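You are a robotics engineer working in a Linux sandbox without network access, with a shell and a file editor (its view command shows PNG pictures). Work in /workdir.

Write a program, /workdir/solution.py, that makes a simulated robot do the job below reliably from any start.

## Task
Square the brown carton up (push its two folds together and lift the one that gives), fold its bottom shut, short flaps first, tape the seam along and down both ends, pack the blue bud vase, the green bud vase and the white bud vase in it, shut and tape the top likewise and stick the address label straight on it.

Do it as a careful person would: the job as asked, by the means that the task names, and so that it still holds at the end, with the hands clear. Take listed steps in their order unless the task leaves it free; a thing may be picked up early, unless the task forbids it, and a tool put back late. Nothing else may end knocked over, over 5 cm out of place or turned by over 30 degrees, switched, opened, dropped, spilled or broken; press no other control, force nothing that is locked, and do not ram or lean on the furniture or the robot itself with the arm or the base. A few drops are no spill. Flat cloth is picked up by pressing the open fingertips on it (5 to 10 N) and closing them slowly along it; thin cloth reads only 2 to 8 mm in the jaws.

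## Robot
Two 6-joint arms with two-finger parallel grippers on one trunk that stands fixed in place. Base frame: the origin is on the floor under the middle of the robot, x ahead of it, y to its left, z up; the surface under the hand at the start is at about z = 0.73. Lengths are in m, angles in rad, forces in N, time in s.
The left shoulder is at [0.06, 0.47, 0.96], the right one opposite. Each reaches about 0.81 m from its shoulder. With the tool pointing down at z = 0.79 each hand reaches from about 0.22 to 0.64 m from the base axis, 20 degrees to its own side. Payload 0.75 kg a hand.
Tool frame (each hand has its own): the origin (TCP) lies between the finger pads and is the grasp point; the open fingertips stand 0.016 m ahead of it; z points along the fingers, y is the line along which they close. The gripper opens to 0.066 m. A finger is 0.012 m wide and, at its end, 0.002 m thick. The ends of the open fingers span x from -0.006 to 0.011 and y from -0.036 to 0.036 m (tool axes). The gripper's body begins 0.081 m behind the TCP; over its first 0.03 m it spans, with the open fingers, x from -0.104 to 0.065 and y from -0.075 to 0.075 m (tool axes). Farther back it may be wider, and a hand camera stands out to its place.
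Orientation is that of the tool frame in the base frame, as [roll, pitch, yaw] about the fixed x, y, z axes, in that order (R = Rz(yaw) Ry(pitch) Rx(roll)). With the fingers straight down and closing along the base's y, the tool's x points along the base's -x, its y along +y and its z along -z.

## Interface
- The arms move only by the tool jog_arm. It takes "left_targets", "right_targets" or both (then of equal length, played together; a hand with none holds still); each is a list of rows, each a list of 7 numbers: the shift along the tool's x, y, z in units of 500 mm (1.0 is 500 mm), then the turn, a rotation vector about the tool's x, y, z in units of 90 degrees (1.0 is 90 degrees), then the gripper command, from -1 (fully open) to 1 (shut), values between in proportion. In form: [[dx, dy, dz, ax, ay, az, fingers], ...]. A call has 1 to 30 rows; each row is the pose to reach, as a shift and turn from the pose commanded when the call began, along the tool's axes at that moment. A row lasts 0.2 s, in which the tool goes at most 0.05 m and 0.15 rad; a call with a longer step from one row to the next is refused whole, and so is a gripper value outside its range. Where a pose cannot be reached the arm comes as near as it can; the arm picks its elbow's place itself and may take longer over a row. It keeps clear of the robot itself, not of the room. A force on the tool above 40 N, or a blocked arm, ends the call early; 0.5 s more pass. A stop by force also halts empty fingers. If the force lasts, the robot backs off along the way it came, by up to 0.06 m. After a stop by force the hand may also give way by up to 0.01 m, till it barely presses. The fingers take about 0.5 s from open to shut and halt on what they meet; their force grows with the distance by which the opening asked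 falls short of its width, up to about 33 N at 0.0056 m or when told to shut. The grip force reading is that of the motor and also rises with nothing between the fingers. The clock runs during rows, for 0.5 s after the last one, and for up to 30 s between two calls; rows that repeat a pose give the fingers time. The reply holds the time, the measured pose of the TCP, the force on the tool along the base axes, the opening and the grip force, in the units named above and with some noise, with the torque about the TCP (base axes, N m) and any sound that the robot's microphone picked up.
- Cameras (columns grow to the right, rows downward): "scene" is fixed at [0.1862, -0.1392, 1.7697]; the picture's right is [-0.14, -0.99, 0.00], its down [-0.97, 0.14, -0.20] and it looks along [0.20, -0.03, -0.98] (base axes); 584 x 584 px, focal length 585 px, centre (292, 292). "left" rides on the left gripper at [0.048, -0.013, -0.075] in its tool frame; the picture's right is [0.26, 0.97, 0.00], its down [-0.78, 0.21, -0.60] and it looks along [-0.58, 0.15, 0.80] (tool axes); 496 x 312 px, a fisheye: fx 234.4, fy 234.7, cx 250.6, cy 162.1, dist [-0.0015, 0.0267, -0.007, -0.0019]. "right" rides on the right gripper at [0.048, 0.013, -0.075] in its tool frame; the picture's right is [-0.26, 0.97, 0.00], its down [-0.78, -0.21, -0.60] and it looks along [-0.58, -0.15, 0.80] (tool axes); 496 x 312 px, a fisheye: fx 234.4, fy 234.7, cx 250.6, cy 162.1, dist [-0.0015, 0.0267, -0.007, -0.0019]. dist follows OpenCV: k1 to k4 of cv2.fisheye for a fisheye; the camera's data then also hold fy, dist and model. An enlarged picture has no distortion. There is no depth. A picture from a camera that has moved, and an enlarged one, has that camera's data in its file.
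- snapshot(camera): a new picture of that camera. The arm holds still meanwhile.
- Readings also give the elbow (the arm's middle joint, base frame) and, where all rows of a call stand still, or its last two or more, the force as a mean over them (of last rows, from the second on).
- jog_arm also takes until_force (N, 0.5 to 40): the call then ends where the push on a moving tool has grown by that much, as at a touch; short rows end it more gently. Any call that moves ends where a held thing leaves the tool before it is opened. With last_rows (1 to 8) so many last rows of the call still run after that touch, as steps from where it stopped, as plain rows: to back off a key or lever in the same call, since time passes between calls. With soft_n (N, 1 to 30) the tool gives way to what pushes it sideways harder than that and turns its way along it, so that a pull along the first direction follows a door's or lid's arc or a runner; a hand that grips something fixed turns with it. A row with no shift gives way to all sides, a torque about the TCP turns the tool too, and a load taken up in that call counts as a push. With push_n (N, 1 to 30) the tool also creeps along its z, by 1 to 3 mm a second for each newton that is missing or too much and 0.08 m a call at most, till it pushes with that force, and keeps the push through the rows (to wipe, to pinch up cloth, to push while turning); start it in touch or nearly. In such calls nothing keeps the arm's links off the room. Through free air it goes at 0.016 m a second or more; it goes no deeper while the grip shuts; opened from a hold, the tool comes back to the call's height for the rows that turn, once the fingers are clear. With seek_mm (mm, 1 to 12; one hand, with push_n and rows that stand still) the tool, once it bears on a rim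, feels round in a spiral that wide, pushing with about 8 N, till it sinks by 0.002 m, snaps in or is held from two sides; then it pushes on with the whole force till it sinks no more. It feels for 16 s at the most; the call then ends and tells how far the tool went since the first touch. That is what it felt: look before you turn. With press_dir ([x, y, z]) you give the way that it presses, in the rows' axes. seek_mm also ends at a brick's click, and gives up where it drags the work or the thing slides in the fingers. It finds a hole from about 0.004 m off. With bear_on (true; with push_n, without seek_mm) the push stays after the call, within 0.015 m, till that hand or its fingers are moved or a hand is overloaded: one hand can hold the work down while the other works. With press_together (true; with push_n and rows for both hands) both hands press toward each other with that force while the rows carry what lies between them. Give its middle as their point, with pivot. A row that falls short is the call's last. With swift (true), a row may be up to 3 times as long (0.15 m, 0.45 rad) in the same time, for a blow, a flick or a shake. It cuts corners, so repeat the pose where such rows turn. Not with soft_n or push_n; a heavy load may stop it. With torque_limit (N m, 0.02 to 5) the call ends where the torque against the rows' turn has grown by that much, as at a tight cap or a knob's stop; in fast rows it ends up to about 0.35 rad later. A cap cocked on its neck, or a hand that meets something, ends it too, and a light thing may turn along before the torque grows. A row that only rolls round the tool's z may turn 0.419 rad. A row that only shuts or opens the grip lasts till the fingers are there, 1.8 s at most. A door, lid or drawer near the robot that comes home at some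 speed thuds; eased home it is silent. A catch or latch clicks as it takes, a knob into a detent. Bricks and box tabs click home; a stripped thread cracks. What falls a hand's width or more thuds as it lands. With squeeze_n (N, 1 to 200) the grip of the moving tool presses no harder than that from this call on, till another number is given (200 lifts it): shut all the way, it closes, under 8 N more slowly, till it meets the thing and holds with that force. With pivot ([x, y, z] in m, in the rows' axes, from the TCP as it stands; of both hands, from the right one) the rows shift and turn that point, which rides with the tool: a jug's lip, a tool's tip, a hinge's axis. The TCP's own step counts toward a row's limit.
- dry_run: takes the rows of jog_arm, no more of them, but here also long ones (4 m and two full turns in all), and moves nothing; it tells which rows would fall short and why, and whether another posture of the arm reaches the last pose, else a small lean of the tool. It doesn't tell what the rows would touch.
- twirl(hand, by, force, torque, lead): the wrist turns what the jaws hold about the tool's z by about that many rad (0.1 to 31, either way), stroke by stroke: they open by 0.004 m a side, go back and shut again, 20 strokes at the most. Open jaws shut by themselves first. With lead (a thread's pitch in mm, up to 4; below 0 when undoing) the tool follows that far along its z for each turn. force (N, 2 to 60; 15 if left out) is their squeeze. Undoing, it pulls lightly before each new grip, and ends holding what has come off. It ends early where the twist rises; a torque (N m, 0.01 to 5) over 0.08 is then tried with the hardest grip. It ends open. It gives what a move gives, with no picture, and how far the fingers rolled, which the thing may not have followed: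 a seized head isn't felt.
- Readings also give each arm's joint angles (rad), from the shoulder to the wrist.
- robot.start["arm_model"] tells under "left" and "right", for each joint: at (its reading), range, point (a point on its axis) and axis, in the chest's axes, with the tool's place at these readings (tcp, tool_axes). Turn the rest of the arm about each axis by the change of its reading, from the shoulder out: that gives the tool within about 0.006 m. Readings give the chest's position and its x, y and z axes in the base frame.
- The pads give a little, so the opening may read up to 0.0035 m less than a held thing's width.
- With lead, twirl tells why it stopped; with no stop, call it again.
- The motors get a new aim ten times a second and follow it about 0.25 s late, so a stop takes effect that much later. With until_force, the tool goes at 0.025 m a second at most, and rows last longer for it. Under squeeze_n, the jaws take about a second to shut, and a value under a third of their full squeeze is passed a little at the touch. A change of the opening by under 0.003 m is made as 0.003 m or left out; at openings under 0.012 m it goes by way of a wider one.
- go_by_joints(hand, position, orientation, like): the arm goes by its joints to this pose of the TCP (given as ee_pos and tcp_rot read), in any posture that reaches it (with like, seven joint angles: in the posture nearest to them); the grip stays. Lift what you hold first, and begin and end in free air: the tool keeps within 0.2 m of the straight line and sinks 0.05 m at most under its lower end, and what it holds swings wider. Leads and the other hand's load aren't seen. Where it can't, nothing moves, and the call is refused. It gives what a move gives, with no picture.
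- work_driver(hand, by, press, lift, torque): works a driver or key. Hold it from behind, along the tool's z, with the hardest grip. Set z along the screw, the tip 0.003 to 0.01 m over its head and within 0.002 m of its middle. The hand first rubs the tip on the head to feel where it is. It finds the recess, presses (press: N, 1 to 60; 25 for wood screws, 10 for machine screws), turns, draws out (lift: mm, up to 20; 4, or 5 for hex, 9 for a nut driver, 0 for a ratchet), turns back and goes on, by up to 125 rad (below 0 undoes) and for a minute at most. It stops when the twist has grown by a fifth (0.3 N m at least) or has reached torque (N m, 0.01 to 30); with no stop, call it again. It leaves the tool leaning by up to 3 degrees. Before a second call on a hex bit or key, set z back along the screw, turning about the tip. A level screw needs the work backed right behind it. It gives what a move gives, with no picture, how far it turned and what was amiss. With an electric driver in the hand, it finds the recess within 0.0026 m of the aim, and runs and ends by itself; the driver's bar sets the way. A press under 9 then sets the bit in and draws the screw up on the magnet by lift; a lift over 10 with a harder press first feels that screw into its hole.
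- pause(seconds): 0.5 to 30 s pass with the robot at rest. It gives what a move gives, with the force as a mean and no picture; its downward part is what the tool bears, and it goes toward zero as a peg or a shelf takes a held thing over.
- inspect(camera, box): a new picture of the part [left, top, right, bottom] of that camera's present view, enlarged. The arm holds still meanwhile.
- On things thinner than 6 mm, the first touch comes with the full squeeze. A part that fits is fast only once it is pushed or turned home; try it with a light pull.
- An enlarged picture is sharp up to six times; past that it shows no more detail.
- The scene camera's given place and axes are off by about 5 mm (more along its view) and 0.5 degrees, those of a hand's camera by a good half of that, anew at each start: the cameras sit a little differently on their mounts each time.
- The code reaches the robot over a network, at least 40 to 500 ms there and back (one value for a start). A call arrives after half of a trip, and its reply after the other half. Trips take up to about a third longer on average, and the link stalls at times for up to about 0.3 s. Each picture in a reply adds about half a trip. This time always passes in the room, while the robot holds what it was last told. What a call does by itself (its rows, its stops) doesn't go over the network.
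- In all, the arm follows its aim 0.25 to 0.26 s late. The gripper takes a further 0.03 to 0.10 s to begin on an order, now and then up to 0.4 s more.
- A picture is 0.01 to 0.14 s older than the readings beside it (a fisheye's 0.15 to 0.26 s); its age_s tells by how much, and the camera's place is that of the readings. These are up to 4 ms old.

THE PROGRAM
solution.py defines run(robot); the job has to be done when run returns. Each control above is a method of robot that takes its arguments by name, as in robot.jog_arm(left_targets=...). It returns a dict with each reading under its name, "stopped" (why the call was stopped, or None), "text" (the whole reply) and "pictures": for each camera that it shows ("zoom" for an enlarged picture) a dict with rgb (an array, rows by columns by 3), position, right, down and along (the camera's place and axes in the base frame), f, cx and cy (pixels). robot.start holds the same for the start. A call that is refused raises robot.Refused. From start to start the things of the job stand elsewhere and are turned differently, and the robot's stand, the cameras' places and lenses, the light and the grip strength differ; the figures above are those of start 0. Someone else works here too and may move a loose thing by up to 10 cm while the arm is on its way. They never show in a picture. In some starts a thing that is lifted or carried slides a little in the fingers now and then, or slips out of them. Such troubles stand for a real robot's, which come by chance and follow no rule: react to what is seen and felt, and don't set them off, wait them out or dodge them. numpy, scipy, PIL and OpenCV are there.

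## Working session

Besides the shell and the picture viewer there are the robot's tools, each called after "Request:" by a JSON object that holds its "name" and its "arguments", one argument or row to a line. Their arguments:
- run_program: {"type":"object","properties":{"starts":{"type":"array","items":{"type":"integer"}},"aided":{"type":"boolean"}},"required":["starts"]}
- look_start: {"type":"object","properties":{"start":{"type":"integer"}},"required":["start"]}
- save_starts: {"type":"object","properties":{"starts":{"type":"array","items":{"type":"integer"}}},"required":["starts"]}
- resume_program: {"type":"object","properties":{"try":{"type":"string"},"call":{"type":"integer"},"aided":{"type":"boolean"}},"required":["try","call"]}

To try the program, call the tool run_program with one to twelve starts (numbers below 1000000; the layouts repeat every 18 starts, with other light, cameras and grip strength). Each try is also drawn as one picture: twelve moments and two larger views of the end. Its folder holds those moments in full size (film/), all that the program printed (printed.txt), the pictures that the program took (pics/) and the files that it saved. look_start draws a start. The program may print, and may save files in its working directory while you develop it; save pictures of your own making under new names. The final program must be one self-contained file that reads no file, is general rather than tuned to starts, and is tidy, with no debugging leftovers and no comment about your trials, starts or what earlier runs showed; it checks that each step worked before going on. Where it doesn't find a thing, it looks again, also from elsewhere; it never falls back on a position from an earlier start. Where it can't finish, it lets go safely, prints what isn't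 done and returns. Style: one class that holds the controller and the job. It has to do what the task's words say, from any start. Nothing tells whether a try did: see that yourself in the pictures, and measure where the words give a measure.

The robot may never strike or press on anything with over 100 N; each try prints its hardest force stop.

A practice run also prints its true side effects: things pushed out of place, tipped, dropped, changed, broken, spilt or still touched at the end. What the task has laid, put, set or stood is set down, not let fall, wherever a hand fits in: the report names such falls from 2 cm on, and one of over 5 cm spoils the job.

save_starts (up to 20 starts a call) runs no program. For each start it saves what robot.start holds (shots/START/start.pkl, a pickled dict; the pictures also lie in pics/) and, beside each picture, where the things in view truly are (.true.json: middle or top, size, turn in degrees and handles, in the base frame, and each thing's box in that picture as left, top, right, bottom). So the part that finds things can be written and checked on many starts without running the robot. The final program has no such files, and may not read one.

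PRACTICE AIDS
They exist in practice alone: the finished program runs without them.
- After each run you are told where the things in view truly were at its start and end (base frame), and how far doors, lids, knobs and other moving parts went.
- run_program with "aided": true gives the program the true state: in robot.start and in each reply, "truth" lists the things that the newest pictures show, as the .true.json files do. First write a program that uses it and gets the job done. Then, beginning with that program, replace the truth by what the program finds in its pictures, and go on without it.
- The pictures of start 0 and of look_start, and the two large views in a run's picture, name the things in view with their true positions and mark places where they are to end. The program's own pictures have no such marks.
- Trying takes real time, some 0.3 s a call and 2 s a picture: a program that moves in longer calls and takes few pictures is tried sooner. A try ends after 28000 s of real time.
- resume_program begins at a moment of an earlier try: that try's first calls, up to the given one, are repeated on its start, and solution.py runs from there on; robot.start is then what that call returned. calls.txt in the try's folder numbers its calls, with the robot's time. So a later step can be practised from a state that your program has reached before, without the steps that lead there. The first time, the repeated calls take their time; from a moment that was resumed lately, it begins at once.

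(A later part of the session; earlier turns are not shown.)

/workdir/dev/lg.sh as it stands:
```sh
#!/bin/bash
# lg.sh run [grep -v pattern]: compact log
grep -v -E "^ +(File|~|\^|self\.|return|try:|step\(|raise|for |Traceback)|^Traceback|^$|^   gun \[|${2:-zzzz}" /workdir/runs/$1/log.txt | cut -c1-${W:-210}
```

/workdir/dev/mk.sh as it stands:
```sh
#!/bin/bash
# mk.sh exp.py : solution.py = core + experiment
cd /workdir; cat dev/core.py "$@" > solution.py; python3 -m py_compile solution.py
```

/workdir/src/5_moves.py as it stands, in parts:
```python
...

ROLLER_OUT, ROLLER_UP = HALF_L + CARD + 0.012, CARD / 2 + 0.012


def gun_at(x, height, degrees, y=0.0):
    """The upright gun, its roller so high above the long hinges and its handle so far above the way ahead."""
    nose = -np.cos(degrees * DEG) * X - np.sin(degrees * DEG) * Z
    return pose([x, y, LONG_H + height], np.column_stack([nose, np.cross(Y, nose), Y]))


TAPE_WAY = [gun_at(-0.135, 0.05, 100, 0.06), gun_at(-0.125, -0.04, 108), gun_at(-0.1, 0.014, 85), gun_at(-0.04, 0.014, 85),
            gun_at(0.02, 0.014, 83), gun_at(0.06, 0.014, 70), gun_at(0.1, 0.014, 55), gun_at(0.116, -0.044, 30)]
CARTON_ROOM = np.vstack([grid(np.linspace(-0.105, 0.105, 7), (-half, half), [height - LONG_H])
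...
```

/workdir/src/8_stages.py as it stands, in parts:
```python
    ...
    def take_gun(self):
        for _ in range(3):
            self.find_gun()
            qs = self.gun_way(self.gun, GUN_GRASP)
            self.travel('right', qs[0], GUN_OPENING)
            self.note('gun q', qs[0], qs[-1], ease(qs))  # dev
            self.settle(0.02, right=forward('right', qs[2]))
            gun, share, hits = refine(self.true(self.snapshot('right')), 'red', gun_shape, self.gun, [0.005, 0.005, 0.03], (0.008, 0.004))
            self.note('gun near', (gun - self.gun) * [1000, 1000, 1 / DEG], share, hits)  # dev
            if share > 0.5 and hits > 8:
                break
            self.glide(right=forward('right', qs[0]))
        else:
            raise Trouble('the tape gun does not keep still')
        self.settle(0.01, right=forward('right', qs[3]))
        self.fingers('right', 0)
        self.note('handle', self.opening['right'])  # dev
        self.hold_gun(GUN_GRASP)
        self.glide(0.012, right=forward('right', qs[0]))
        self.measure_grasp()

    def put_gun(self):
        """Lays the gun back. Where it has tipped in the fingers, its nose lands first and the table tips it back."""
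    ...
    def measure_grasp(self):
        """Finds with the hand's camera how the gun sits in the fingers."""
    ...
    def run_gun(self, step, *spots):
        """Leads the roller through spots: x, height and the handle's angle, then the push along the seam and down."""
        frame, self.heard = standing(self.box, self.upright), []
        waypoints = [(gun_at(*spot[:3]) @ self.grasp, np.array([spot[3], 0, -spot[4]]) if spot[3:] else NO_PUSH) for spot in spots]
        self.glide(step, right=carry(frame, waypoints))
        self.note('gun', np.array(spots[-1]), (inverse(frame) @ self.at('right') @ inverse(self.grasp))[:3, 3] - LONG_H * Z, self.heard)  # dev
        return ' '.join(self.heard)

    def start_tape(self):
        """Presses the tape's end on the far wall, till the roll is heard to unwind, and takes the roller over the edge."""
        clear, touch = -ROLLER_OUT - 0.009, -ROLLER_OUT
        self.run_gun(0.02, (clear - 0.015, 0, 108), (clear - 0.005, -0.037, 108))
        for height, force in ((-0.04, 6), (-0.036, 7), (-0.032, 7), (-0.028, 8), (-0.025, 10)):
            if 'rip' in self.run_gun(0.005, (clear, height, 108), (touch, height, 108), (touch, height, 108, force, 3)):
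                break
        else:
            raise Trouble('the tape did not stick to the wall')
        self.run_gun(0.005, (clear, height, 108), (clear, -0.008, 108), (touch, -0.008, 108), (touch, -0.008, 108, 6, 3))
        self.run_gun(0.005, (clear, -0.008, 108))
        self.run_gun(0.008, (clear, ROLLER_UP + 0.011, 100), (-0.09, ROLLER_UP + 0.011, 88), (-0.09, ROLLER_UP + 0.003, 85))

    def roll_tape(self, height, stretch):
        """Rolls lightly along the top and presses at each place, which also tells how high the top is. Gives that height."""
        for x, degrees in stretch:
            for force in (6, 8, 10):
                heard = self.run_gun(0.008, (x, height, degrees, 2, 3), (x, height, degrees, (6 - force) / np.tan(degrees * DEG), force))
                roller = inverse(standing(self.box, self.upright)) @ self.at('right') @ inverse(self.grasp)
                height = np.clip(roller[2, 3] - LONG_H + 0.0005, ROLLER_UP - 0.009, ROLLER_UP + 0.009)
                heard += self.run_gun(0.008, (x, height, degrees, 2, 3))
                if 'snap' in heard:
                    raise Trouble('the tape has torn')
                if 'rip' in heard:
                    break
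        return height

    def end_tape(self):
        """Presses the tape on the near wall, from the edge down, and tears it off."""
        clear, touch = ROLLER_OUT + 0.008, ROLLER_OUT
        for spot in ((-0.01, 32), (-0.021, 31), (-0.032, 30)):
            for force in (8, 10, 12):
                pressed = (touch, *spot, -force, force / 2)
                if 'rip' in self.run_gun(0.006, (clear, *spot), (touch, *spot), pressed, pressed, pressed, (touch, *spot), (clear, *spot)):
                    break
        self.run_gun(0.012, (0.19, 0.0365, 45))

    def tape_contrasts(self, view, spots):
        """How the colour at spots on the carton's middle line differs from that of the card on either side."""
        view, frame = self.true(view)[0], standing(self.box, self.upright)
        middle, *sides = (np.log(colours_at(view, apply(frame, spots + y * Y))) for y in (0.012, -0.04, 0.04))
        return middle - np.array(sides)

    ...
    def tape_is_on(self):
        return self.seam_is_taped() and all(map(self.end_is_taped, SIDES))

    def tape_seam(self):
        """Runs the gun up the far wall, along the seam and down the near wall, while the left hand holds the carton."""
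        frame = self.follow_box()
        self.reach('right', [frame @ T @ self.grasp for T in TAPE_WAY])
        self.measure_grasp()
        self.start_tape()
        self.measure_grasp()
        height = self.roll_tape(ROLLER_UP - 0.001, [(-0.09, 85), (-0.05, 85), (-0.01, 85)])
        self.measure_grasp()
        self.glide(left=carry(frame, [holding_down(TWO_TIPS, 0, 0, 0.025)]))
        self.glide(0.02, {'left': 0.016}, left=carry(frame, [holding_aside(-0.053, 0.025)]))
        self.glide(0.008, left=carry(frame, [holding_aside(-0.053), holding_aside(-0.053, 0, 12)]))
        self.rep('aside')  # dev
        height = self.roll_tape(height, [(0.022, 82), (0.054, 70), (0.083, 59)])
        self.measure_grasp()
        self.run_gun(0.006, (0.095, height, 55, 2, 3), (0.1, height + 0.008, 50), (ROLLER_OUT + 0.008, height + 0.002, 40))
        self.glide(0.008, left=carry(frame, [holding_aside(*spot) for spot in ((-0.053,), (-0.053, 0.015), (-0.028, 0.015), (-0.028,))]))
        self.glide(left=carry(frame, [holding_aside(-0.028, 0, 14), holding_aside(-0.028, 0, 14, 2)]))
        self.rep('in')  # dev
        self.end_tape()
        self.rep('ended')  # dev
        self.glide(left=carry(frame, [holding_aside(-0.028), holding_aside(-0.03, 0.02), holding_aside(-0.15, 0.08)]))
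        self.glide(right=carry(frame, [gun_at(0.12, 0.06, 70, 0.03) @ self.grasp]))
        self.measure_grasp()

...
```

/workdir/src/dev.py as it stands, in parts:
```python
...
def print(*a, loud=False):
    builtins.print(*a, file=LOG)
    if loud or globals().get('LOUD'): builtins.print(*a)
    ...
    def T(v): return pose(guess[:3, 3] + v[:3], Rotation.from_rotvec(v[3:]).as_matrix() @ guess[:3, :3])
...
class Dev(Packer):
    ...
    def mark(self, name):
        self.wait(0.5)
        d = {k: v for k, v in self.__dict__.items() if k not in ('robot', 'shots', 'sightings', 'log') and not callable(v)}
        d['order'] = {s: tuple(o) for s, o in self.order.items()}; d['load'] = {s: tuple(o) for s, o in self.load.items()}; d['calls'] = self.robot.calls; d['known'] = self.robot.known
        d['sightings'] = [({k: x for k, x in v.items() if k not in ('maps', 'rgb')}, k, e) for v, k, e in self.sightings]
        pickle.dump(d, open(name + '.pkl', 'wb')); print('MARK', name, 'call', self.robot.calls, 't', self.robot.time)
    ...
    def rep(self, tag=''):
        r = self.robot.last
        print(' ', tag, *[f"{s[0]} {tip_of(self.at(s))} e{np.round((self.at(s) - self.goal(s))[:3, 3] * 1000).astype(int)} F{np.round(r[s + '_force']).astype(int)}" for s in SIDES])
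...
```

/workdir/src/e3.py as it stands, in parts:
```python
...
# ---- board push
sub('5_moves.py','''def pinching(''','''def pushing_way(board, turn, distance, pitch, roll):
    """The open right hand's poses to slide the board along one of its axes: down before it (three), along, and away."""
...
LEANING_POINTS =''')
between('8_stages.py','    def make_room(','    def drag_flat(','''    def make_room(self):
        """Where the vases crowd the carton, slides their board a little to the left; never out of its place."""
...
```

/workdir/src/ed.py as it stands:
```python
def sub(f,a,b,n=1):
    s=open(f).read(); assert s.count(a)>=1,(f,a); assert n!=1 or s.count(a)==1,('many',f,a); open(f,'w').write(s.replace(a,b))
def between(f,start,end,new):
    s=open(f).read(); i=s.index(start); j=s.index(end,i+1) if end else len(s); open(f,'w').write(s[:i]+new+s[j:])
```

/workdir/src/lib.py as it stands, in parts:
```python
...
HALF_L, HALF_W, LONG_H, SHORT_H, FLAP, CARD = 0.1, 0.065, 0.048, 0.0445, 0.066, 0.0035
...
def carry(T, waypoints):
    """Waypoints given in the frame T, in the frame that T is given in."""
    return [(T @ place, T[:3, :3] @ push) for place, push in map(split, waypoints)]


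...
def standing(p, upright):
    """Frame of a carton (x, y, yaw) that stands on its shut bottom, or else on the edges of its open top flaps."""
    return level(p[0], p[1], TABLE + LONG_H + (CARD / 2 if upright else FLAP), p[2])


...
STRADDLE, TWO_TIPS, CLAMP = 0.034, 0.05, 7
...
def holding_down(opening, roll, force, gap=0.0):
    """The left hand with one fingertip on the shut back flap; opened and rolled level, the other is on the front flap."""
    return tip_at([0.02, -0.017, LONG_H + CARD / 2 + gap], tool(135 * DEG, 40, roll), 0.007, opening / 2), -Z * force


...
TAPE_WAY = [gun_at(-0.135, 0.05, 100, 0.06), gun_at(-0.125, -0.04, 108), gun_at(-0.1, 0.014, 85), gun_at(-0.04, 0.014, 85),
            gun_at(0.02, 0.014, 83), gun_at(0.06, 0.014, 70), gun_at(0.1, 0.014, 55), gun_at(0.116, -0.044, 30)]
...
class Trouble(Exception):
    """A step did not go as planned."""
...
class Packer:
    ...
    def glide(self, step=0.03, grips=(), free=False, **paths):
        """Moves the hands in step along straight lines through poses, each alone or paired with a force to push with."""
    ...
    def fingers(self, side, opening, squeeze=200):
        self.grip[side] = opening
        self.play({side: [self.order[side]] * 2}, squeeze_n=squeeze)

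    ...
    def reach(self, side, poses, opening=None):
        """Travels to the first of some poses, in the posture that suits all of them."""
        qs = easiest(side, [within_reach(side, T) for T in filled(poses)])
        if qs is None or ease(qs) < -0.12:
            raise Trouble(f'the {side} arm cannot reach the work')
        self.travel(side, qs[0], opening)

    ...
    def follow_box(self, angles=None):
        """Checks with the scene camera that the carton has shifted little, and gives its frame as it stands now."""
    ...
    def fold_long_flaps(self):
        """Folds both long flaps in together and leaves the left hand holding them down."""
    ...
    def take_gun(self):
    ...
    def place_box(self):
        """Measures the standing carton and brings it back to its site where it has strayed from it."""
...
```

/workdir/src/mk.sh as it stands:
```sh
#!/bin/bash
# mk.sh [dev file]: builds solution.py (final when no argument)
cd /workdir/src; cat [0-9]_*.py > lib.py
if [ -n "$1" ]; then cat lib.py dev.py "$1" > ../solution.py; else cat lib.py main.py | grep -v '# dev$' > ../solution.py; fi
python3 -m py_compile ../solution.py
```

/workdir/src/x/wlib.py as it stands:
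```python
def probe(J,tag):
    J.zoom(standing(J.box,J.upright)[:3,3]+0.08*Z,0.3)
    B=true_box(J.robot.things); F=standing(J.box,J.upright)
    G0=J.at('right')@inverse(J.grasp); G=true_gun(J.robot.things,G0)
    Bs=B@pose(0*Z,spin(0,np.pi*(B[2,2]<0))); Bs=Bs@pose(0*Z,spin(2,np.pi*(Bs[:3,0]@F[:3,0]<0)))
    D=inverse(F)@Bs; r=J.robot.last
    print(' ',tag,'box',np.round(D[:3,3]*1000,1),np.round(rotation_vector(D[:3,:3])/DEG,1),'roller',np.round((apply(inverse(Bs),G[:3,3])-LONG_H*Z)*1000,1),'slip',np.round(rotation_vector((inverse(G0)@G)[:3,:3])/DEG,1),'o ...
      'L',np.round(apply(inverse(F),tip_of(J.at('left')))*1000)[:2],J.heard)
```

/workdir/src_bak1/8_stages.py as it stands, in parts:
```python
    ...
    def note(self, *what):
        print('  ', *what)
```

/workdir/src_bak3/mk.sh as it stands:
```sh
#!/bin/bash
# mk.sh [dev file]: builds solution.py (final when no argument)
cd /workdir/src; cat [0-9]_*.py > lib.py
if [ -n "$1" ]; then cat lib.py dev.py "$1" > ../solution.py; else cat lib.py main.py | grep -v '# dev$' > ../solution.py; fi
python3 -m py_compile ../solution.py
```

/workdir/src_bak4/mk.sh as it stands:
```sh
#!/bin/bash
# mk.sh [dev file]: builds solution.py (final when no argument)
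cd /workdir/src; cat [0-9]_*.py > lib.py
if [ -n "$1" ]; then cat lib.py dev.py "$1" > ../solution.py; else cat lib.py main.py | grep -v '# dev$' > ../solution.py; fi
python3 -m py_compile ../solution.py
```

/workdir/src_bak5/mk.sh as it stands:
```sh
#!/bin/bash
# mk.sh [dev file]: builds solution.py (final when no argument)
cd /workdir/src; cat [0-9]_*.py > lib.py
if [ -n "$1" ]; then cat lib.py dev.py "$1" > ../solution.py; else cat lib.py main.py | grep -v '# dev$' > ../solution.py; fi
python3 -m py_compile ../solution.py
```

```bash
cd /workdir/src
python3 - <<'E'
from ed import *
between('8_stages.py','    def start_tape(self):','    def roll_tape(','''    def dab(self, end, height, degrees):
        """Dabs the roller on an end wall till the roll is heard to unwind; briskly, as the gun would yield to a slow push."""
        clear = (end * (ROLLER_OUT + 0.024), height, degrees)
        for depth in (0.003, 0.006, 0.009, 0.012):
            self.run_gun(0.012, clear)
            pressed = (end * (ROLLER_OUT - depth), height, degrees, -end * 4.5, 0)
            heard = self.run_gun(0.045, pressed, pressed, clear)
            self.measure_grasp()
            if 'rip' in heard:
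                return True
        return False

    def start_tape(self):
        """Sticks the tape's end on the far wall and takes the roller up over the edge."""
        clear = -ROLLER_OUT - 0.024
        self.run_gun(0.02, (clear, 0, 115))
        if not self.dab(-1, LEG, 120):
            raise Trouble('the tape did not stick to the wall')
        self.dab(-1, -0.012, 124)
        self.run_gun(0.008, (clear + 0.008, ROLLER_UP + 0.013, 110), (-0.09, ROLLER_UP + 0.011, 88), (-0.09, ROLLER_UP + 0.003, 85))

''')
between('8_stages.py','    def end_tape(self):','    def tape_contrasts(','''    def end_tape(self):
        """Sticks the tape down the near wall and tears it off."""
        self.dab(1, -0.013, 23)
        self.dab(1, LEG, 28)
        self.run_gun(0.012, (0.19, 0.0365, 45))

''')
sub('8_stages.py',"""        self.start_tape()
        self.measure_grasp()
""","""        self.start_tape()
""")
sub('8_stages.py',"(ROLLER_OUT + 0.008, height + 0.002, 40))","(ROLLER_OUT + 0.02, height + 0.004, 40))")
sub('5_moves.py',"""

ROLLER_OUT, ROLLER_UP = HALF_L + CARD + 0.012, CARD / 2 + 0.012
""","""# Where the roller's axis is when it touches an end wall or the top, and how low on a wall the tape ends.
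ROLLER_OUT, ROLLER_UP, LEG = HALF_L + CARD + 0.012, CARD / 2 + 0.012, -0.044
""")
sub('5_moves.py',"gun_at(-0.125, -0.04, 108), gun_at(-0.1, 0.014, 85)","gun_at(-0.14, LEG, 122), gun_at(-0.1, 0.014, 85)")
sub('5_moves.py',"gun_at(0.116, -0.044, 30)]","gun_at(0.14, LEG, 28)]")
sub('8_stages.py',"self.note('handle', self.opening['right'])  # dev","self.note('handle', self.opening['right'], self.robot.last['right_grasp_force'])  # dev")
E
sed -n 266,276p 5_moves.py
cat x/wlib.py - > x/w8.py <<'E'
STATE='105_start4007/wall'
def experiment(J):
    J.fingers('right',0,18)
    run=J.run_gun
    def rg(step,*spots):
        if step<0.04: return run(step,*spots)
        h=run(step,*spots); probe(J,'dab %s'%(np.round(spots[0][:3],3),)); return h
    J.run_gun=rg
    J.reach=lambda *a,**k: None
    J.tape_seam(); del J.reach; J.put_gun(); print(J.tape_is_on())
E
./mk.sh x/w8.py
```

```text
GUN_GRASP, GUN_OPENING = pose([-0.185, 0.0335, -0.009], tool(0, 51, 180)), 0.053
GUN_POINTS = np.vstack([drum(GUN_HUB, (0.055, -0.028), (0.055, 0.028))[::2], grid((0.012, -0.03), (-0.012, 0.03), (-0.028, 0.028)),
                        grid((-0.2, -0.25, -0.3), (0.022, 0.045), (-0.015, 0.015))])
# Where the roller's axis is when it touches an end wall or the top, and how low on a wall the tape ends.
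ROLLER_OUT, ROLLER_UP, LEG = HALF_L + CARD + 0.012, CARD / 2 + 0.012, -0.044


def gun_at(x, height, degrees, y=0.0):
    """The upright gun, its roller so high above the long hinges and its handle so far above the way ahead."""
```

Request:
{"name": "resume_program", "arguments": {
  "try": "105_start4007",
  "call": 389,
  "aided": true
}}

```text
start 4007: the program ran to its end; ended at 613 s after 25 calls; force stops 0; side effects: parcel back bottom is still touched; parcel front bottom is still touched; parcel gun is still touched; picture: runs/112_start4007/film.png
truly, at the start (base frame, m): brown carton middle [0.388, -0.334, 0.732], turned -63.0 degrees; bud vase middle [0.373, 0.011, 0.777], turned -93.0 degrees; brown carton inside top [0.351, -0.353, 0.798], turned -63.0 degrees; bud vase middle [0.371, 0.107, 0.777], turned -93.0 degrees; bud vase middle [0.29, 0.058, 0.777], turned -93.0 degrees; address label middle [0.477, -0.059, 0.805], turned -80.0 degrees; brown carton left bottom flap middle [0.303, -0.338, 0.738], turned to 0.0 degrees (shut 90.0, open 0.0); brown carton front bottom flap middle [0.316, -0.371, 0.732], turned to 0.0 degrees (shut 90.0, open 0.0); brown carton left wall middle [0.372, -0.302, 0.738], turned to 2.0 degrees (shut 90.0, open 0.0); brown carton back bottom flap middle [0.376, -0.486, 0.74], turned to 0.0 degrees (shut 90.0, open 0.0); brown carton back wall middle [0.448, -0.449, 0.74], turned to 178.0 degrees (shut 90.0, open 0.0); vase board middle [0.333, 0.061, 0.736], turned 87.0 degrees; brown carton left top flap middle [0.441, -0.267, 0.738], turned to 0.0 degrees (shut 90.0, open 0.0); brown carton front top flap middle [0.46, -0.296, 0.732], turned to 0.0 degrees (shut 90.0, open 0.0);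 brown carton back top flap middle [0.52, -0.412, 0.74], turned to 0.0 degrees (shut 90.0, open 0.0); label feeder middle [0.508, -0.054, 0.767], turned -80.0 degrees
truly, at the end (base frame, m): brown carton middle [0.343, -0.252, 0.844], turned -36.0 degrees; bud vase middle [0.376, 0.052, 0.777], turned -93.0 degrees; brown carton inside top [0.383, -0.198, 0.886], turned -36.0 degrees; bud vase middle [0.374, 0.149, 0.777], turned -93.0 degrees; bud vase middle [0.293, 0.1, 0.777], turned -93.0 degrees; address label middle [0.477, -0.059, 0.805], turned -80.0 degrees; brown carton left bottom flap middle [0.328, -0.158, 0.888], turned to 90.6 degrees (shut 90.0, open 0.0); brown carton back bottom flap middle [0.405, -0.172, 0.892], turned to 90.4 degrees (shut 90.0, open 0.0); brown carton front bottom flap middle [0.363, -0.225, 0.892], turned to 90.3 degrees (shut 90.0, open 0.0); red tape gun middle [0.593, -0.358, 0.944], turned 141.0 degrees; brown carton left wall middle [0.302, -0.138, 0.844], turned to 88.6 degrees (shut 90.0, open 0.0); brown carton back wall middle [0.425, -0.146, 0.844], turned to 91.4 degrees (shut 90.0, open 0.0); brown carton right bottom flap middle [0.44, -0.239, 0.887], turned to 91.1 degrees (shut 90.0, open 0.0); brown carton left top flap middle [0.307, -0.142, 0.767], turned to 11.2 degrees (shut 90.0, open 0.0); brown carton right wall middle [0.466, -0.259, 0.844], turned to 88.6 degrees (shut 90.0, open 0.0); brown carton front top flap middle [0.344, -0.251, 0.763], turned to 1.2 degrees (shut 90.0, open 0.0)
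truly, parts that move: brown carton left bottom flap turns from 90 (shut) to 0 (open) degrees: 0 at the start, 0 to 90.6 on the way, 90.6 at the end; brown carton front bottom flap turns from 90 (shut) to 0 (open) degrees: 0 at the start, 0 to 90.3 on the way, 90.3 at the end; brown carton left wall turns from 90 (shut) to 0 (open) degrees: 2 at the start, 2 to 88.7 on the way, 88.6 at the end; brown carton back bottom flap turns from 90 (shut) to 0 (open) degrees: 0 at the start, 0 to 90.4 on the way, 90.4 at the end; brown carton back wall turns from 90 (shut) to 0 (open) degrees: 178 at the start, 91.3 to 178 on the way, 91.4 at the end; brown carton left top flap turns from 90 (shut) to 0 (open) degrees: 0 at the start, 0 to 11.3 on the way, 11.2 at the end; brown carton front top flap turns from 90 (shut) to 0 (open) degrees: 0 at the start, 0 to 1.3 on the way, 1.2 at the end; brown carton back top flap turns from 90 (shut) to 0 (open) degrees: 0 at the start, 0 to 0 on the way, 0 at the end
Traceback (most recent call last):
  File "solution.py", line 2450, in run
    try: experiment(job)
         ~~~~~~~~~~^^^^^
  File "solution.py", line 2471, in experiment
    J.tape_seam(); del J.reach; J.put_gun(); print(J.tape_is_on())
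    ~~~~~~~~~~~^^
  File "solution.py", line 1918, in tape_seam
    self.start_tape()
    ~~~~~~~~~~~~~~~^^
  File "solution.py", line 1864, in start_tape
    raise Trouble('the tape did not stick to the wall')
<run_path>.Trouble: the tape did not stick to the wall

end 612.9 calls 414 real 18 step 5
```

```bash
cd /workdir; W=230 dev/lg.sh 112_start4007 | tail -46; grep "   gun \[" runs/112_start4007/log.txt | grep -c rip
```

```text
   still [ 0.083 -0.016] [ 0.    -0.814  0.     0.     0.     0.   ] 0.8045977011494253
   slip [-1.536  0.565 -1.412] [ 0.055  1.236 -0.205] 0.9523809523809523
  dab [ -0.112  -0.044 120.   ] box [-0.1 -2.8 -0.1] [ 0.1 -0.1  0.5] roller [-141.7   -2.3  -44. ] slip [-0.3  1.1  0.1] op 0.0218 21 L [44.  5.] []
   slip [ 0.251 -0.369 -1.044] [ 0.053  0.233 -0.648] 0.8095238095238095
  dab [ -0.11   -0.044 120.   ] box [ 1.7 -3.  -0.1] [ 0.1 -0.1  0.7] roller [-143.4   -5.1  -45.8] slip [0.7 1.6 0.8] op 0.0221 21 L [44.  5.] []
   slip [0.851 0.476 1.327] [ 0.289  0.291 -0.575] 0.8571428571428571
  dab [ -0.107  -0.044 120.   ] box [ 3.7 -2.8 -0.1] [ 0.1 -0.1  0.6] roller [-143.8   -5.7  -43.3] slip [0.9 1.7 0.1] op 0.0221 21 L [44.  5.] []
   slip [ 0.24  -0.44  -0.768] [-0.212 -0.87   0.594] 0.8780487804878049
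  dab [ -0.104  -0.044 120.   ] box [ 5.5 -3.  -0.1] [ 0.1 -0.1  0.9] roller [-147.2   -1.7  -45. ] slip [1.  0.8 0.6] op 0.0221 21 L [44.  5.] []
   slip [-0.111  0.816  1.824] [ 0.317  1.065 -0.601] 0.8780487804878049
    J.tape_seam(); del J.reach; J.put_gun(); print(J.tape_is_on())
<run_path>.Trouble: the tape did not stick to the wall
end 612.9 calls 414 real 18 step 5
0
```

```bash
cd /workdir/src; cat x/wlib.py - > x/w9.py <<'E'
STATE='105_start4007/wall'
def experiment(J):
    self=J; frame=standing(J.box,J.upright)
    def trial(a,z,depth):
        self.run_gun(0.03,(-0.16,z,a)); self.measure_grasp(); self.follow_box()
        clear=(-(ROLLER_OUT+0.024),z,a); self.run_gun(0.012,clear)
        p=(-(ROLLER_OUT-depth),z,a,4.5,0)
        h=self.run_gun(0.045,p,p); probe(J,'dab %s'%((a,z,depth),))
        h+=self.run_gun(0.03,clear); h2=self.run_gun(0.03,(-0.16,0.07,105)); print('=====',h,'|',h2)
    for z in (-0.028,-0.036,-0.044,-0.05): trial(120,z,0.004)
    trial(108,-0.03,0.004)
    J.glide(left=carry(frame,[holding_down(TWO_TIPS,0,26)])); J.rep('harder')
    for z in (-0.028,-0.036,-0.044,-0.05): trial(120,z,0.004)
    trial(108,-0.03,0.004)
E
./mk.sh x/w9.py
```

```text
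(no output)
```

Request:
{"name": "resume_program", "arguments": {
  "try": "105_start4007",
  "call": 389,
  "aided": true
}}

```text
start 4007: the program ran to its end; ended at 673 s after 91 calls; force stops 0; side effects: parcel back bottom is still touched; parcel front bottom is still touched; parcel gun is still touched; picture: runs/113_start4007/film.png
truly, at the start (base frame, m): brown carton middle [0.388, -0.334, 0.732], turned -63.0 degrees; bud vase middle [0.373, 0.011, 0.777], turned -93.0 degrees; brown carton inside top [0.351, -0.353, 0.798], turned -63.0 degrees; bud vase middle [0.371, 0.107, 0.777], turned -93.0 degrees; bud vase middle [0.29, 0.058, 0.777], turned -93.0 degrees; address label middle [0.477, -0.059, 0.805], turned -80.0 degrees; brown carton left bottom flap middle [0.303, -0.338, 0.738], turned to 0.0 degrees (shut 90.0, open 0.0); brown carton front bottom flap middle [0.316, -0.371, 0.732], turned to 0.0 degrees (shut 90.0, open 0.0); brown carton left wall middle [0.372, -0.302, 0.738], turned to 2.0 degrees (shut 90.0, open 0.0); brown carton back bottom flap middle [0.376, -0.486, 0.74], turned to 0.0 degrees (shut 90.0, open 0.0); brown carton back wall middle [0.448, -0.449, 0.74], turned to 178.0 degrees (shut 90.0, open 0.0); vase board middle [0.333, 0.061, 0.736], turned 87.0 degrees; brown carton left top flap middle [0.441, -0.267, 0.738], turned to 0.0 degrees (shut 90.0, open 0.0); brown carton front top flap middle [0.46, -0.296, 0.732], turned to 0.0 degrees (shut 90.0, open 0.0); brown carton back top flap middle [0.52, -0.412, 0.74], turned to 0.0 degrees (shut 90.0, open 0.0); label feeder middle [0.508, -0.054, 0.767], turned -80.0 degrees
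truly, at the end (base frame, m): brown carton middle [0.338, -0.247, 0.844], turned -36.0 degrees; bud vase middle [0.376, 0.052, 0.777], turned -93.0 degrees; brown carton inside top [0.377, -0.193, 0.886], turned -36.0 degrees; bud vase middle [0.374, 0.149, 0.777], turned -93.0 degrees; bud vase middle [0.293, 0.1, 0.777], turned -93.0 degrees; address label middle [0.477, -0.059, 0.805], turned -80.0 degrees; brown carton left bottom flap middle [0.322, -0.154, 0.888], turned to 90.7 degrees (shut 90.0, open 0.0); brown carton back bottom flap middle [0.399, -0.167, 0.892], turned to 90.4 degrees (shut 90.0, open 0.0); brown carton front bottom flap middle [0.357, -0.22, 0.892], turned to 90.4 degrees (shut 90.0, open 0.0); red tape gun middle [0.581, -0.338, 1.086], turned 140.0 degrees; brown carton left wall middle [0.296, -0.134, 0.844], turned to 88.6 degrees (shut 90.0, open 0.0); brown carton back wall middle [0.418, -0.141, 0.844], turned to 91.4 degrees (shut 90.0, open 0.0); brown carton right bottom flap middle [0.434, -0.233, 0.887], turned to 91.1 degrees (shut 90.0, open 0.0); brown carton left top flap middle [0.301, -0.138, 0.767], turned to 11.2 degrees (shut 90.0, open 0.0); brown carton right wall middle [0.461, -0.253, 0.844], turned to 88.6 degrees (shut 90.0, open 0.0); brown carton front top flap middle [0.338, -0.247, 0.763], turned to 1.2 degrees (shut 90.0, open 0.0)
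truly, parts that move: brown carton left bottom flap turns from 90 (shut) to 0 (open) degrees: 0 at the start, 0 to 90.7 on the way, 90.7 at the end; brown carton front bottom flap turns from 90 (shut) to 0 (open) degrees: 0 at the start, 0 to 90.4 on the way, 90.4 at the end; brown carton left wall turns from 90 (shut) to 0 (open) degrees: 2 at the start, 2 to 88.7 on the way, 88.6 at the end; brown carton back bottom flap turns from 90 (shut) to 0 (open) degrees: 0 at the start, 0 to 90.4 on the way, 90.4 at the end; brown carton back wall turns from 90 (shut) to 0 (open) degrees: 178 at the start, 91.3 to 178 on the way, 91.4 at the end; brown carton left top flap turns from 90 (shut) to 0 (open) degrees: 0 at the start, 0 to 11.3 on the way, 11.2 at the end; brown carton front top flap turns from 90 (shut) to 0 (open) degrees: 0 at the start, 0 to 1.3 on the way, 1.2 at the end; brown carton back top flap turns from 90 (shut) to 0 (open) degrees: 0 at the start, -6 to 0 on the way, -6 at the end
end 672.8 calls 480 real 78 step 5
```

```bash
cd /workdir; W=230 dev/lg.sh 113_start4007 | grep -v "^   slip\|>>\|still" | tail -46
```

```text
  dab (120, -0.028, 0.004) box [ 1.7 -2.7 -0.1] [ 0.  -0.1  0.5] roller [-115.    -3.5  -26.9] slip [0.2 1.3 0.3] op 0.0221 21 L [44.  5.] ['heard: rip']
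===== heard: rip | heard: snap
  dab (120, -0.036, 0.004) box [ 1.8 -2.6 -0.1] [ 0.1 -0.1  0.6] roller [-114.8   -5.8  -36. ] slip [1.6 1.6 0.4] op 0.0221 21 L [41.  5.] []
=====  | 
  dab (120, -0.044, 0.004) box [ 2.3 -2.4 -0.1] [ 0.1 -0.1  0.5] roller [-114.    -3.3  -43.7] slip [0.3 1.  0.1] op 0.0221 21 L [40.  5.] []
=====  | 
  dab (120, -0.05, 0.004) box [ 1.8 -2.9 -0. ] [ 0.1 -0.   0.4] roller [-115.5   -3.1  -51.6] slip [0.4 1.1 0.8] op 0.0221 21 L [37.  5.] []
=====  | 
  dab (108, -0.03, 0.004) box [ 1.5 -2.9 -0. ] [0.  0.  0.3] roller [-114.4   -3.8  -30.1] slip [0.4 1.2 0.5] op 0.0221 20 L [34.  5.] []
=====  | 
  harder l [ 0.35  -0.177  0.896] e[-6  7  0] F[  7 -13  22] r [ 0.586 -0.323  1.124] e[ 2 -1 -1] F[-23   0 -14]
  dab (120, -0.028, 0.004) box [-0.1 -2.5 -0.2] [ 0.1 -0.   0.2] roller [-114.4   -3.2  -30.4] slip [0.5 0.9 0.8] op 0.0221 21 L [35.  1.] ['heard: rip']
===== heard: rip | heard: snap
  dab (120, -0.036, 0.004) box [-0.3 -2.4 -0.2] [ 0.1 -0.   0.3] roller [-115.3   -3.2  -39.5] slip [-0.1  0.8  1.6] op 0.0221 21 L [34. -0.] []
=====  | 
  dab (120, -0.044, 0.004) box [-0.4 -2.2 -0.2] [ 0.1 -0.   0.2] roller [-115.5   -3.7  -46.5] slip [-0.4  0.9  1.5] op 0.0221 20 L [34. -0.] []
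=====  | 
  dab (120, -0.05, 0.004) box [-0.1 -2.6 -0.1] [0.1 0.1 0.2] roller [-114.8   -2.8  -52. ] slip [0.1 0.8 1.4] op 0.0221 21 L [34. -0.] []
=====  | 
  dab (108, -0.03, 0.004) box [-0.6 -2.7 -0.1] [0.2 0.1 0.3] roller [-115.6   -4.2  -29.8] slip [0.6 0.8 0.7] op 0.0221 22 L [34. -0.] ['heard: rip']
===== heard: rip | heard: snap
end 672.8 calls 480 real 78 step 5
```

```bash
cd /workdir/src; grep "MARK m5" ../runs/104_start4006/log.txt; cat x/wlib.py - > x/w10.py <<'E'
STATE='104_start4006/m5'
def experiment(J):
    self=J
    J.place_box(); J.fold_long_flaps(); J.take_gun()
    frame=J.follow_box()
    J.reach('right',[frame@T@J.grasp for T in TAPE_WAY]); J.measure_grasp()
    J.run_gun(0.03,(-0.15,0,115))
    J.mark('wall')
    J.glide(left=carry(frame,[holding_down(TWO_TIPS,0,23)])); J.rep('harder')
    def trial(a,z):
        self.run_gun(0.03,(-0.16,z,a)); self.measure_grasp(); self.follow_box()
        clear=(-(ROLLER_OUT+0.009),z,a); self.run_gun(0.012,clear)
        p=(-ROLLER_OUT,z,a,7,0)
        h=self.run_gun(0.005,(-ROLLER_OUT,z,a),p,p); probe(J,'press %s'%((a,z),))
        h+=self.run_gun(0.03,clear); h2=self.run_gun(0.03,(-0.16,0.07,105)); print('=====',h,'|',h2)
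    for z in (-0.056,-0.05,-0.044,-0.038,-0.032): trial(120,z)
    for z in (-0.056,-0.05,-0.044,-0.038): trial(105,z)
E
./mk.sh x/w10.py
```

```text
MARK m5 call 323 t 583.6
```

Request:
{"name": "resume_program", "arguments": {
  "try": "104_start4006",
  "call": 323,
  "aided": true
}}

```text
start 4006: the program ran to its end; ended at 800 s after 148 calls; force stops 0; side effects: parcel back bottom is still touched; parcel front bottom is still touched; parcel gun is still touched; picture: runs/114_start4006/film.png
truly, at the start (base frame, m): brown carton middle [0.365, -0.179, 0.732], turned -77.0 degrees; bud vase middle [0.392, 0.193, 0.777], turned -6.0 degrees; brown carton inside top [0.324, -0.188, 0.798], turned -77.0 degrees; bud vase middle [0.295, 0.196, 0.777], turned -6.0 degrees; bud vase middle [0.34, 0.112, 0.777], turned -6.0 degrees; address label middle [0.503, 0.055, 0.805], turned -90.0 degrees; brown carton left wall middle [0.358, -0.145, 0.738], turned to 2.0 degrees (shut 90.0, open 0.0); brown carton left top flap middle [0.433, -0.128, 0.738], turned to 0.0 degrees (shut 90.0, open 0.0); brown carton left bottom flap middle [0.282, -0.162, 0.738], turned to 0.0 degrees (shut 90.0, open 0.0); brown carton front top flap middle [0.445, -0.161, 0.732], turned to 0.0 degrees (shut 90.0, open 0.0); brown carton front bottom flap middle [0.286, -0.197, 0.732], turned to 0.0 degrees (shut 90.0, open 0.0); vase board middle [0.339, 0.156, 0.736], turned 174.0 degrees; brown carton back wall middle [0.393, -0.306, 0.74], turned to 178.0 degrees (shut 90.0, open 0.0); brown carton back top flap middle [0.473, -0.288, 0.74], turned to 0.0 degrees (shut 90.0, open 0.0); brown carton back bottom flap middle [0.314, -0.324, 0.74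], turned to 0.0 degrees (shut 90.0, open 0.0); label feeder middle [0.535, 0.055, 0.767], turned -90.0 degrees
truly, at the end (base frame, m): brown carton middle [0.351, -0.216, 0.844], turned -39.0 degrees; bud vase middle [0.397, 0.234, 0.777], turned -7.0 degrees; brown carton inside top [0.393, -0.165, 0.886], turned -39.0 degrees; bud vase middle [0.301, 0.238, 0.777], turned -7.0 degrees; bud vase middle [0.344, 0.154, 0.777], turned -7.0 degrees; address label middle [0.503, 0.055, 0.805], turned -90.0 degrees; brown carton left bottom flap middle [0.341, -0.123, 0.887], turned to 91.4 degrees (shut 90.0, open 0.0); brown carton back bottom flap middle [0.418, -0.141, 0.892], turned to 90.5 degrees (shut 90.0, open 0.0); brown carton front bottom flap middle [0.372, -0.191, 0.892], turned to 90.4 degrees (shut 90.0, open 0.0); red tape gun middle [0.589, -0.323, 1.086], turned 136.0 degrees; brown carton left wall middle [0.316, -0.101, 0.844], turned to 88.3 degrees (shut 90.0, open 0.0); brown carton back wall middle [0.439, -0.115, 0.844], turned to 91.7 degrees (shut 90.0, open 0.0); brown carton right bottom flap middle [0.449, -0.208, 0.887], turned to 92.6 degrees (shut 90.0, open 0.0); brown carton left top flap middle [0.316, -0.101, 0.766], turned to -0.0 degrees (shut 90.0, open 0.0); brown carton right wall middle [0.474, -0.23, 0.844], turned to 88.3 degrees (shut 90.0, open 0.0); brown carton back top flap middle [0.439, -0.115, 0.763], turned to 0.1 degrees (shut 90.0, open 0.0)
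truly, parts that move: brown carton left wall turns from 90 (shut) to 0 (open) degrees: 2 at the start, 2 to 135 on the way, 88.3 at the end; brown carton left top flap turns from 90 (shut) to 0 (open) degrees: 0 at the start, 0 to 0 on the way, -0 at the end; brown carton left bottom flap turns from 90 (shut) to 0 (open) degrees: 0 at the start, 0 to 141.1 on the way, 91.4 at the end; brown carton front top flap turns from 90 (shut) to 0 (open) degrees: 0 at the start, 0 to 2.7 on the way, 1.5 at the end; brown carton front bottom flap turns from 90 (shut) to 0 (open) degrees: 0 at the start, -21.4 to 90.4 on the way, 90.4 at the end; brown carton back wall turns from 90 (shut) to 0 (open) degrees: 178 at the start, 45 to 178 on the way, 91.7 at the end; brown carton back top flap turns from 90 (shut) to 0 (open) degrees: 0 at the start, 0 to 0.9 on the way, 0.1 at the end; brown carton back bottom flap turns from 90 (shut) to 0 (open) degrees: 0 at the start, -29.1 to 90.5 on the way, 90.5 at the end
end 799.4 calls 471 real 166 step 5
```

```bash
cd /workdir; W=230 dev/lg.sh 114_start4006 | grep -v ">>\|still" | tail -46
```

```text
   box [ 0.416 -0.134] [119.49   87.531  86.256  -9.611  90.953 -10.514] [] 0.8264150943396227
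   tow right [1, -90, 0] 0.02
   pinch 0.0023
   box [ 0.398 -0.168] [141.79   86.77   83.535 -10.034  91.452 -10.728] [] 0.7659963436928702
  long l [ 0.392 -0.143  0.897] e[-1  1  0] F[ 4 -4 11] r [ 0.372 -0.171  0.899] e[0 0 2] F[-2 -3 13]
  two l [ 0.366 -0.148  0.897] e[-2  2  1] F[ 11 -13   7] r [ 0.372 -0.17   0.898] e[-1  0  2] F[-2 -1 12]
  held l [ 0.365 -0.146  0.897] e[-4  4  0] F[ 6 -9 13] r [ 0.342 -0.211  0.967] e[ 0 -1  0] F[10  6 -1]
   gun q [-0.512 -0.064  2.552  1.295  0.495  1.195] [-0.512  0.457  2.562  2.202  0.602  0.158] 0.39638683128961527
   gun near [0.836 1.872 0.373] 1.0 60
   handle 0.0219 33.2
   slip [ 2.732 -1.043 -1.259] [-0.352 -2.891 -0.203] 0.9512195121951219
   slip [1.105 0.103 1.006] [-0.233 -3.893  0.434] 0.8780487804878049
MARK wall call 389 t 699.0
  harder l [ 0.369 -0.139  0.898] e[-4  5  1] F[-9 12 24] r [ 0.611 -0.313  1.037] e[ 1 -1  1] F[-18   0  -8]
   slip [-0.516  0.212  0.901] [ 0.089 -0.032 -0.128] 0.8536585365853658
  press (120, -0.056) box [ 5.9  5.  -0. ] [0.1 0.  0.2] roller [-115.7   -5.8  -55.3] slip [-0.5  1.2  0.9] op 0.0219 33 L [43.  2.] []
=====  | 
   slip [ 0.421  0.212 -0.073] [ 0.135  0.194 -0.472] 0.8292682926829268
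  press (120, -0.05) box [ 5.9  4.9 -0. ] [0.1 0.  0.2] roller [-115.5   -8.5  -48.5] slip [0.3 1.6 0.1] op 0.0218 33 L [42.  1.] []
=====  | 
   slip [ 4.677 -0.337  2.558] [-0.054 -1.558  0.847] 0.8
  press (120, -0.044) box [ 5.9  4.9 -0. ] [0.1 0.  0.2] roller [-115.5   -5.1  -46. ] slip [-0.5  0.3  1.4] op 0.0219 33 L [42.  1.] ['heard: rip']
===== heard: rip | heard: snap
   slip [0.103 0.289 1.867] [ 0.243  0.559 -1.091] 0.825
  press (120, -0.038) box [ 5.9  4.9 -0. ] [0.1 0.  0.2] roller [-116.3   -6.3  -38.1] slip [0.7 0.8 0.7] op 0.0218 33 L [42.  1.] ['heard: rip']
===== heard: rip | heard: snap
   slip [0.167 0.538 0.616] [ 0.118  0.151 -0.237] 0.85
  press (120, -0.032) box [ 5.8  4.9 -0. ] [0.1 0.  0.2] roller [-115.6   -6.6  -31.1] slip [-0.5  1.1  0.4] op 0.0219 34 L [42.  1.] ['heard: rip']
===== heard: rip | heard: snap
   slip [ 0.154 -0.497 -1.172] [-0.147 -0.162 -0.072] 0.875
  press (105, -0.056) box [ 5.8  4.9 -0. ] [0.1 0.  0.2] roller [-115.    -8.2  -54.9] slip [-1.3  1.1  1. ] op 0.0219 34 L [42.  1.] []
=====  | 
   slip [0.171 0.371 0.878] [ 0.053 -0.04   0.153] 0.875
  press (105, -0.05) box [ 5.8  4.9 -0. ] [0.1 0.  0.1] roller [-115.3   -8.7  -49.7] slip [1.3 1.  0.6] op 0.0219 32 L [42.  1.] []
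=====  | 
   slip [0.162 0.079 0.82 ] [-0.012 -0.361 -0.05 ] 0.875
  press (105, -0.044) box [ 5.8  4.9 -0. ] [0.1 0.  0.2] roller [-115.3   -7.2  -42.7] slip [0.2 0.7 0.9] op 0.0219 33 L [41.  1.] ['heard: rip']
===== heard: rip | heard: snap
   slip [ 0.336  0.04  -0.414] [-0.032  0.155  0.061] 0.8780487804878049
  press (105, -0.038) box [ 5.8  4.9 -0. ] [0.1 0.  0.1] roller [-114.9   -8.6  -36.5] slip [1.3 0.9 0.6] op 0.0219 33 L [41.  1.] ['heard: rip']
===== heard: rip | heard: snap
end 799.4 calls 471 real 166 step 5
```

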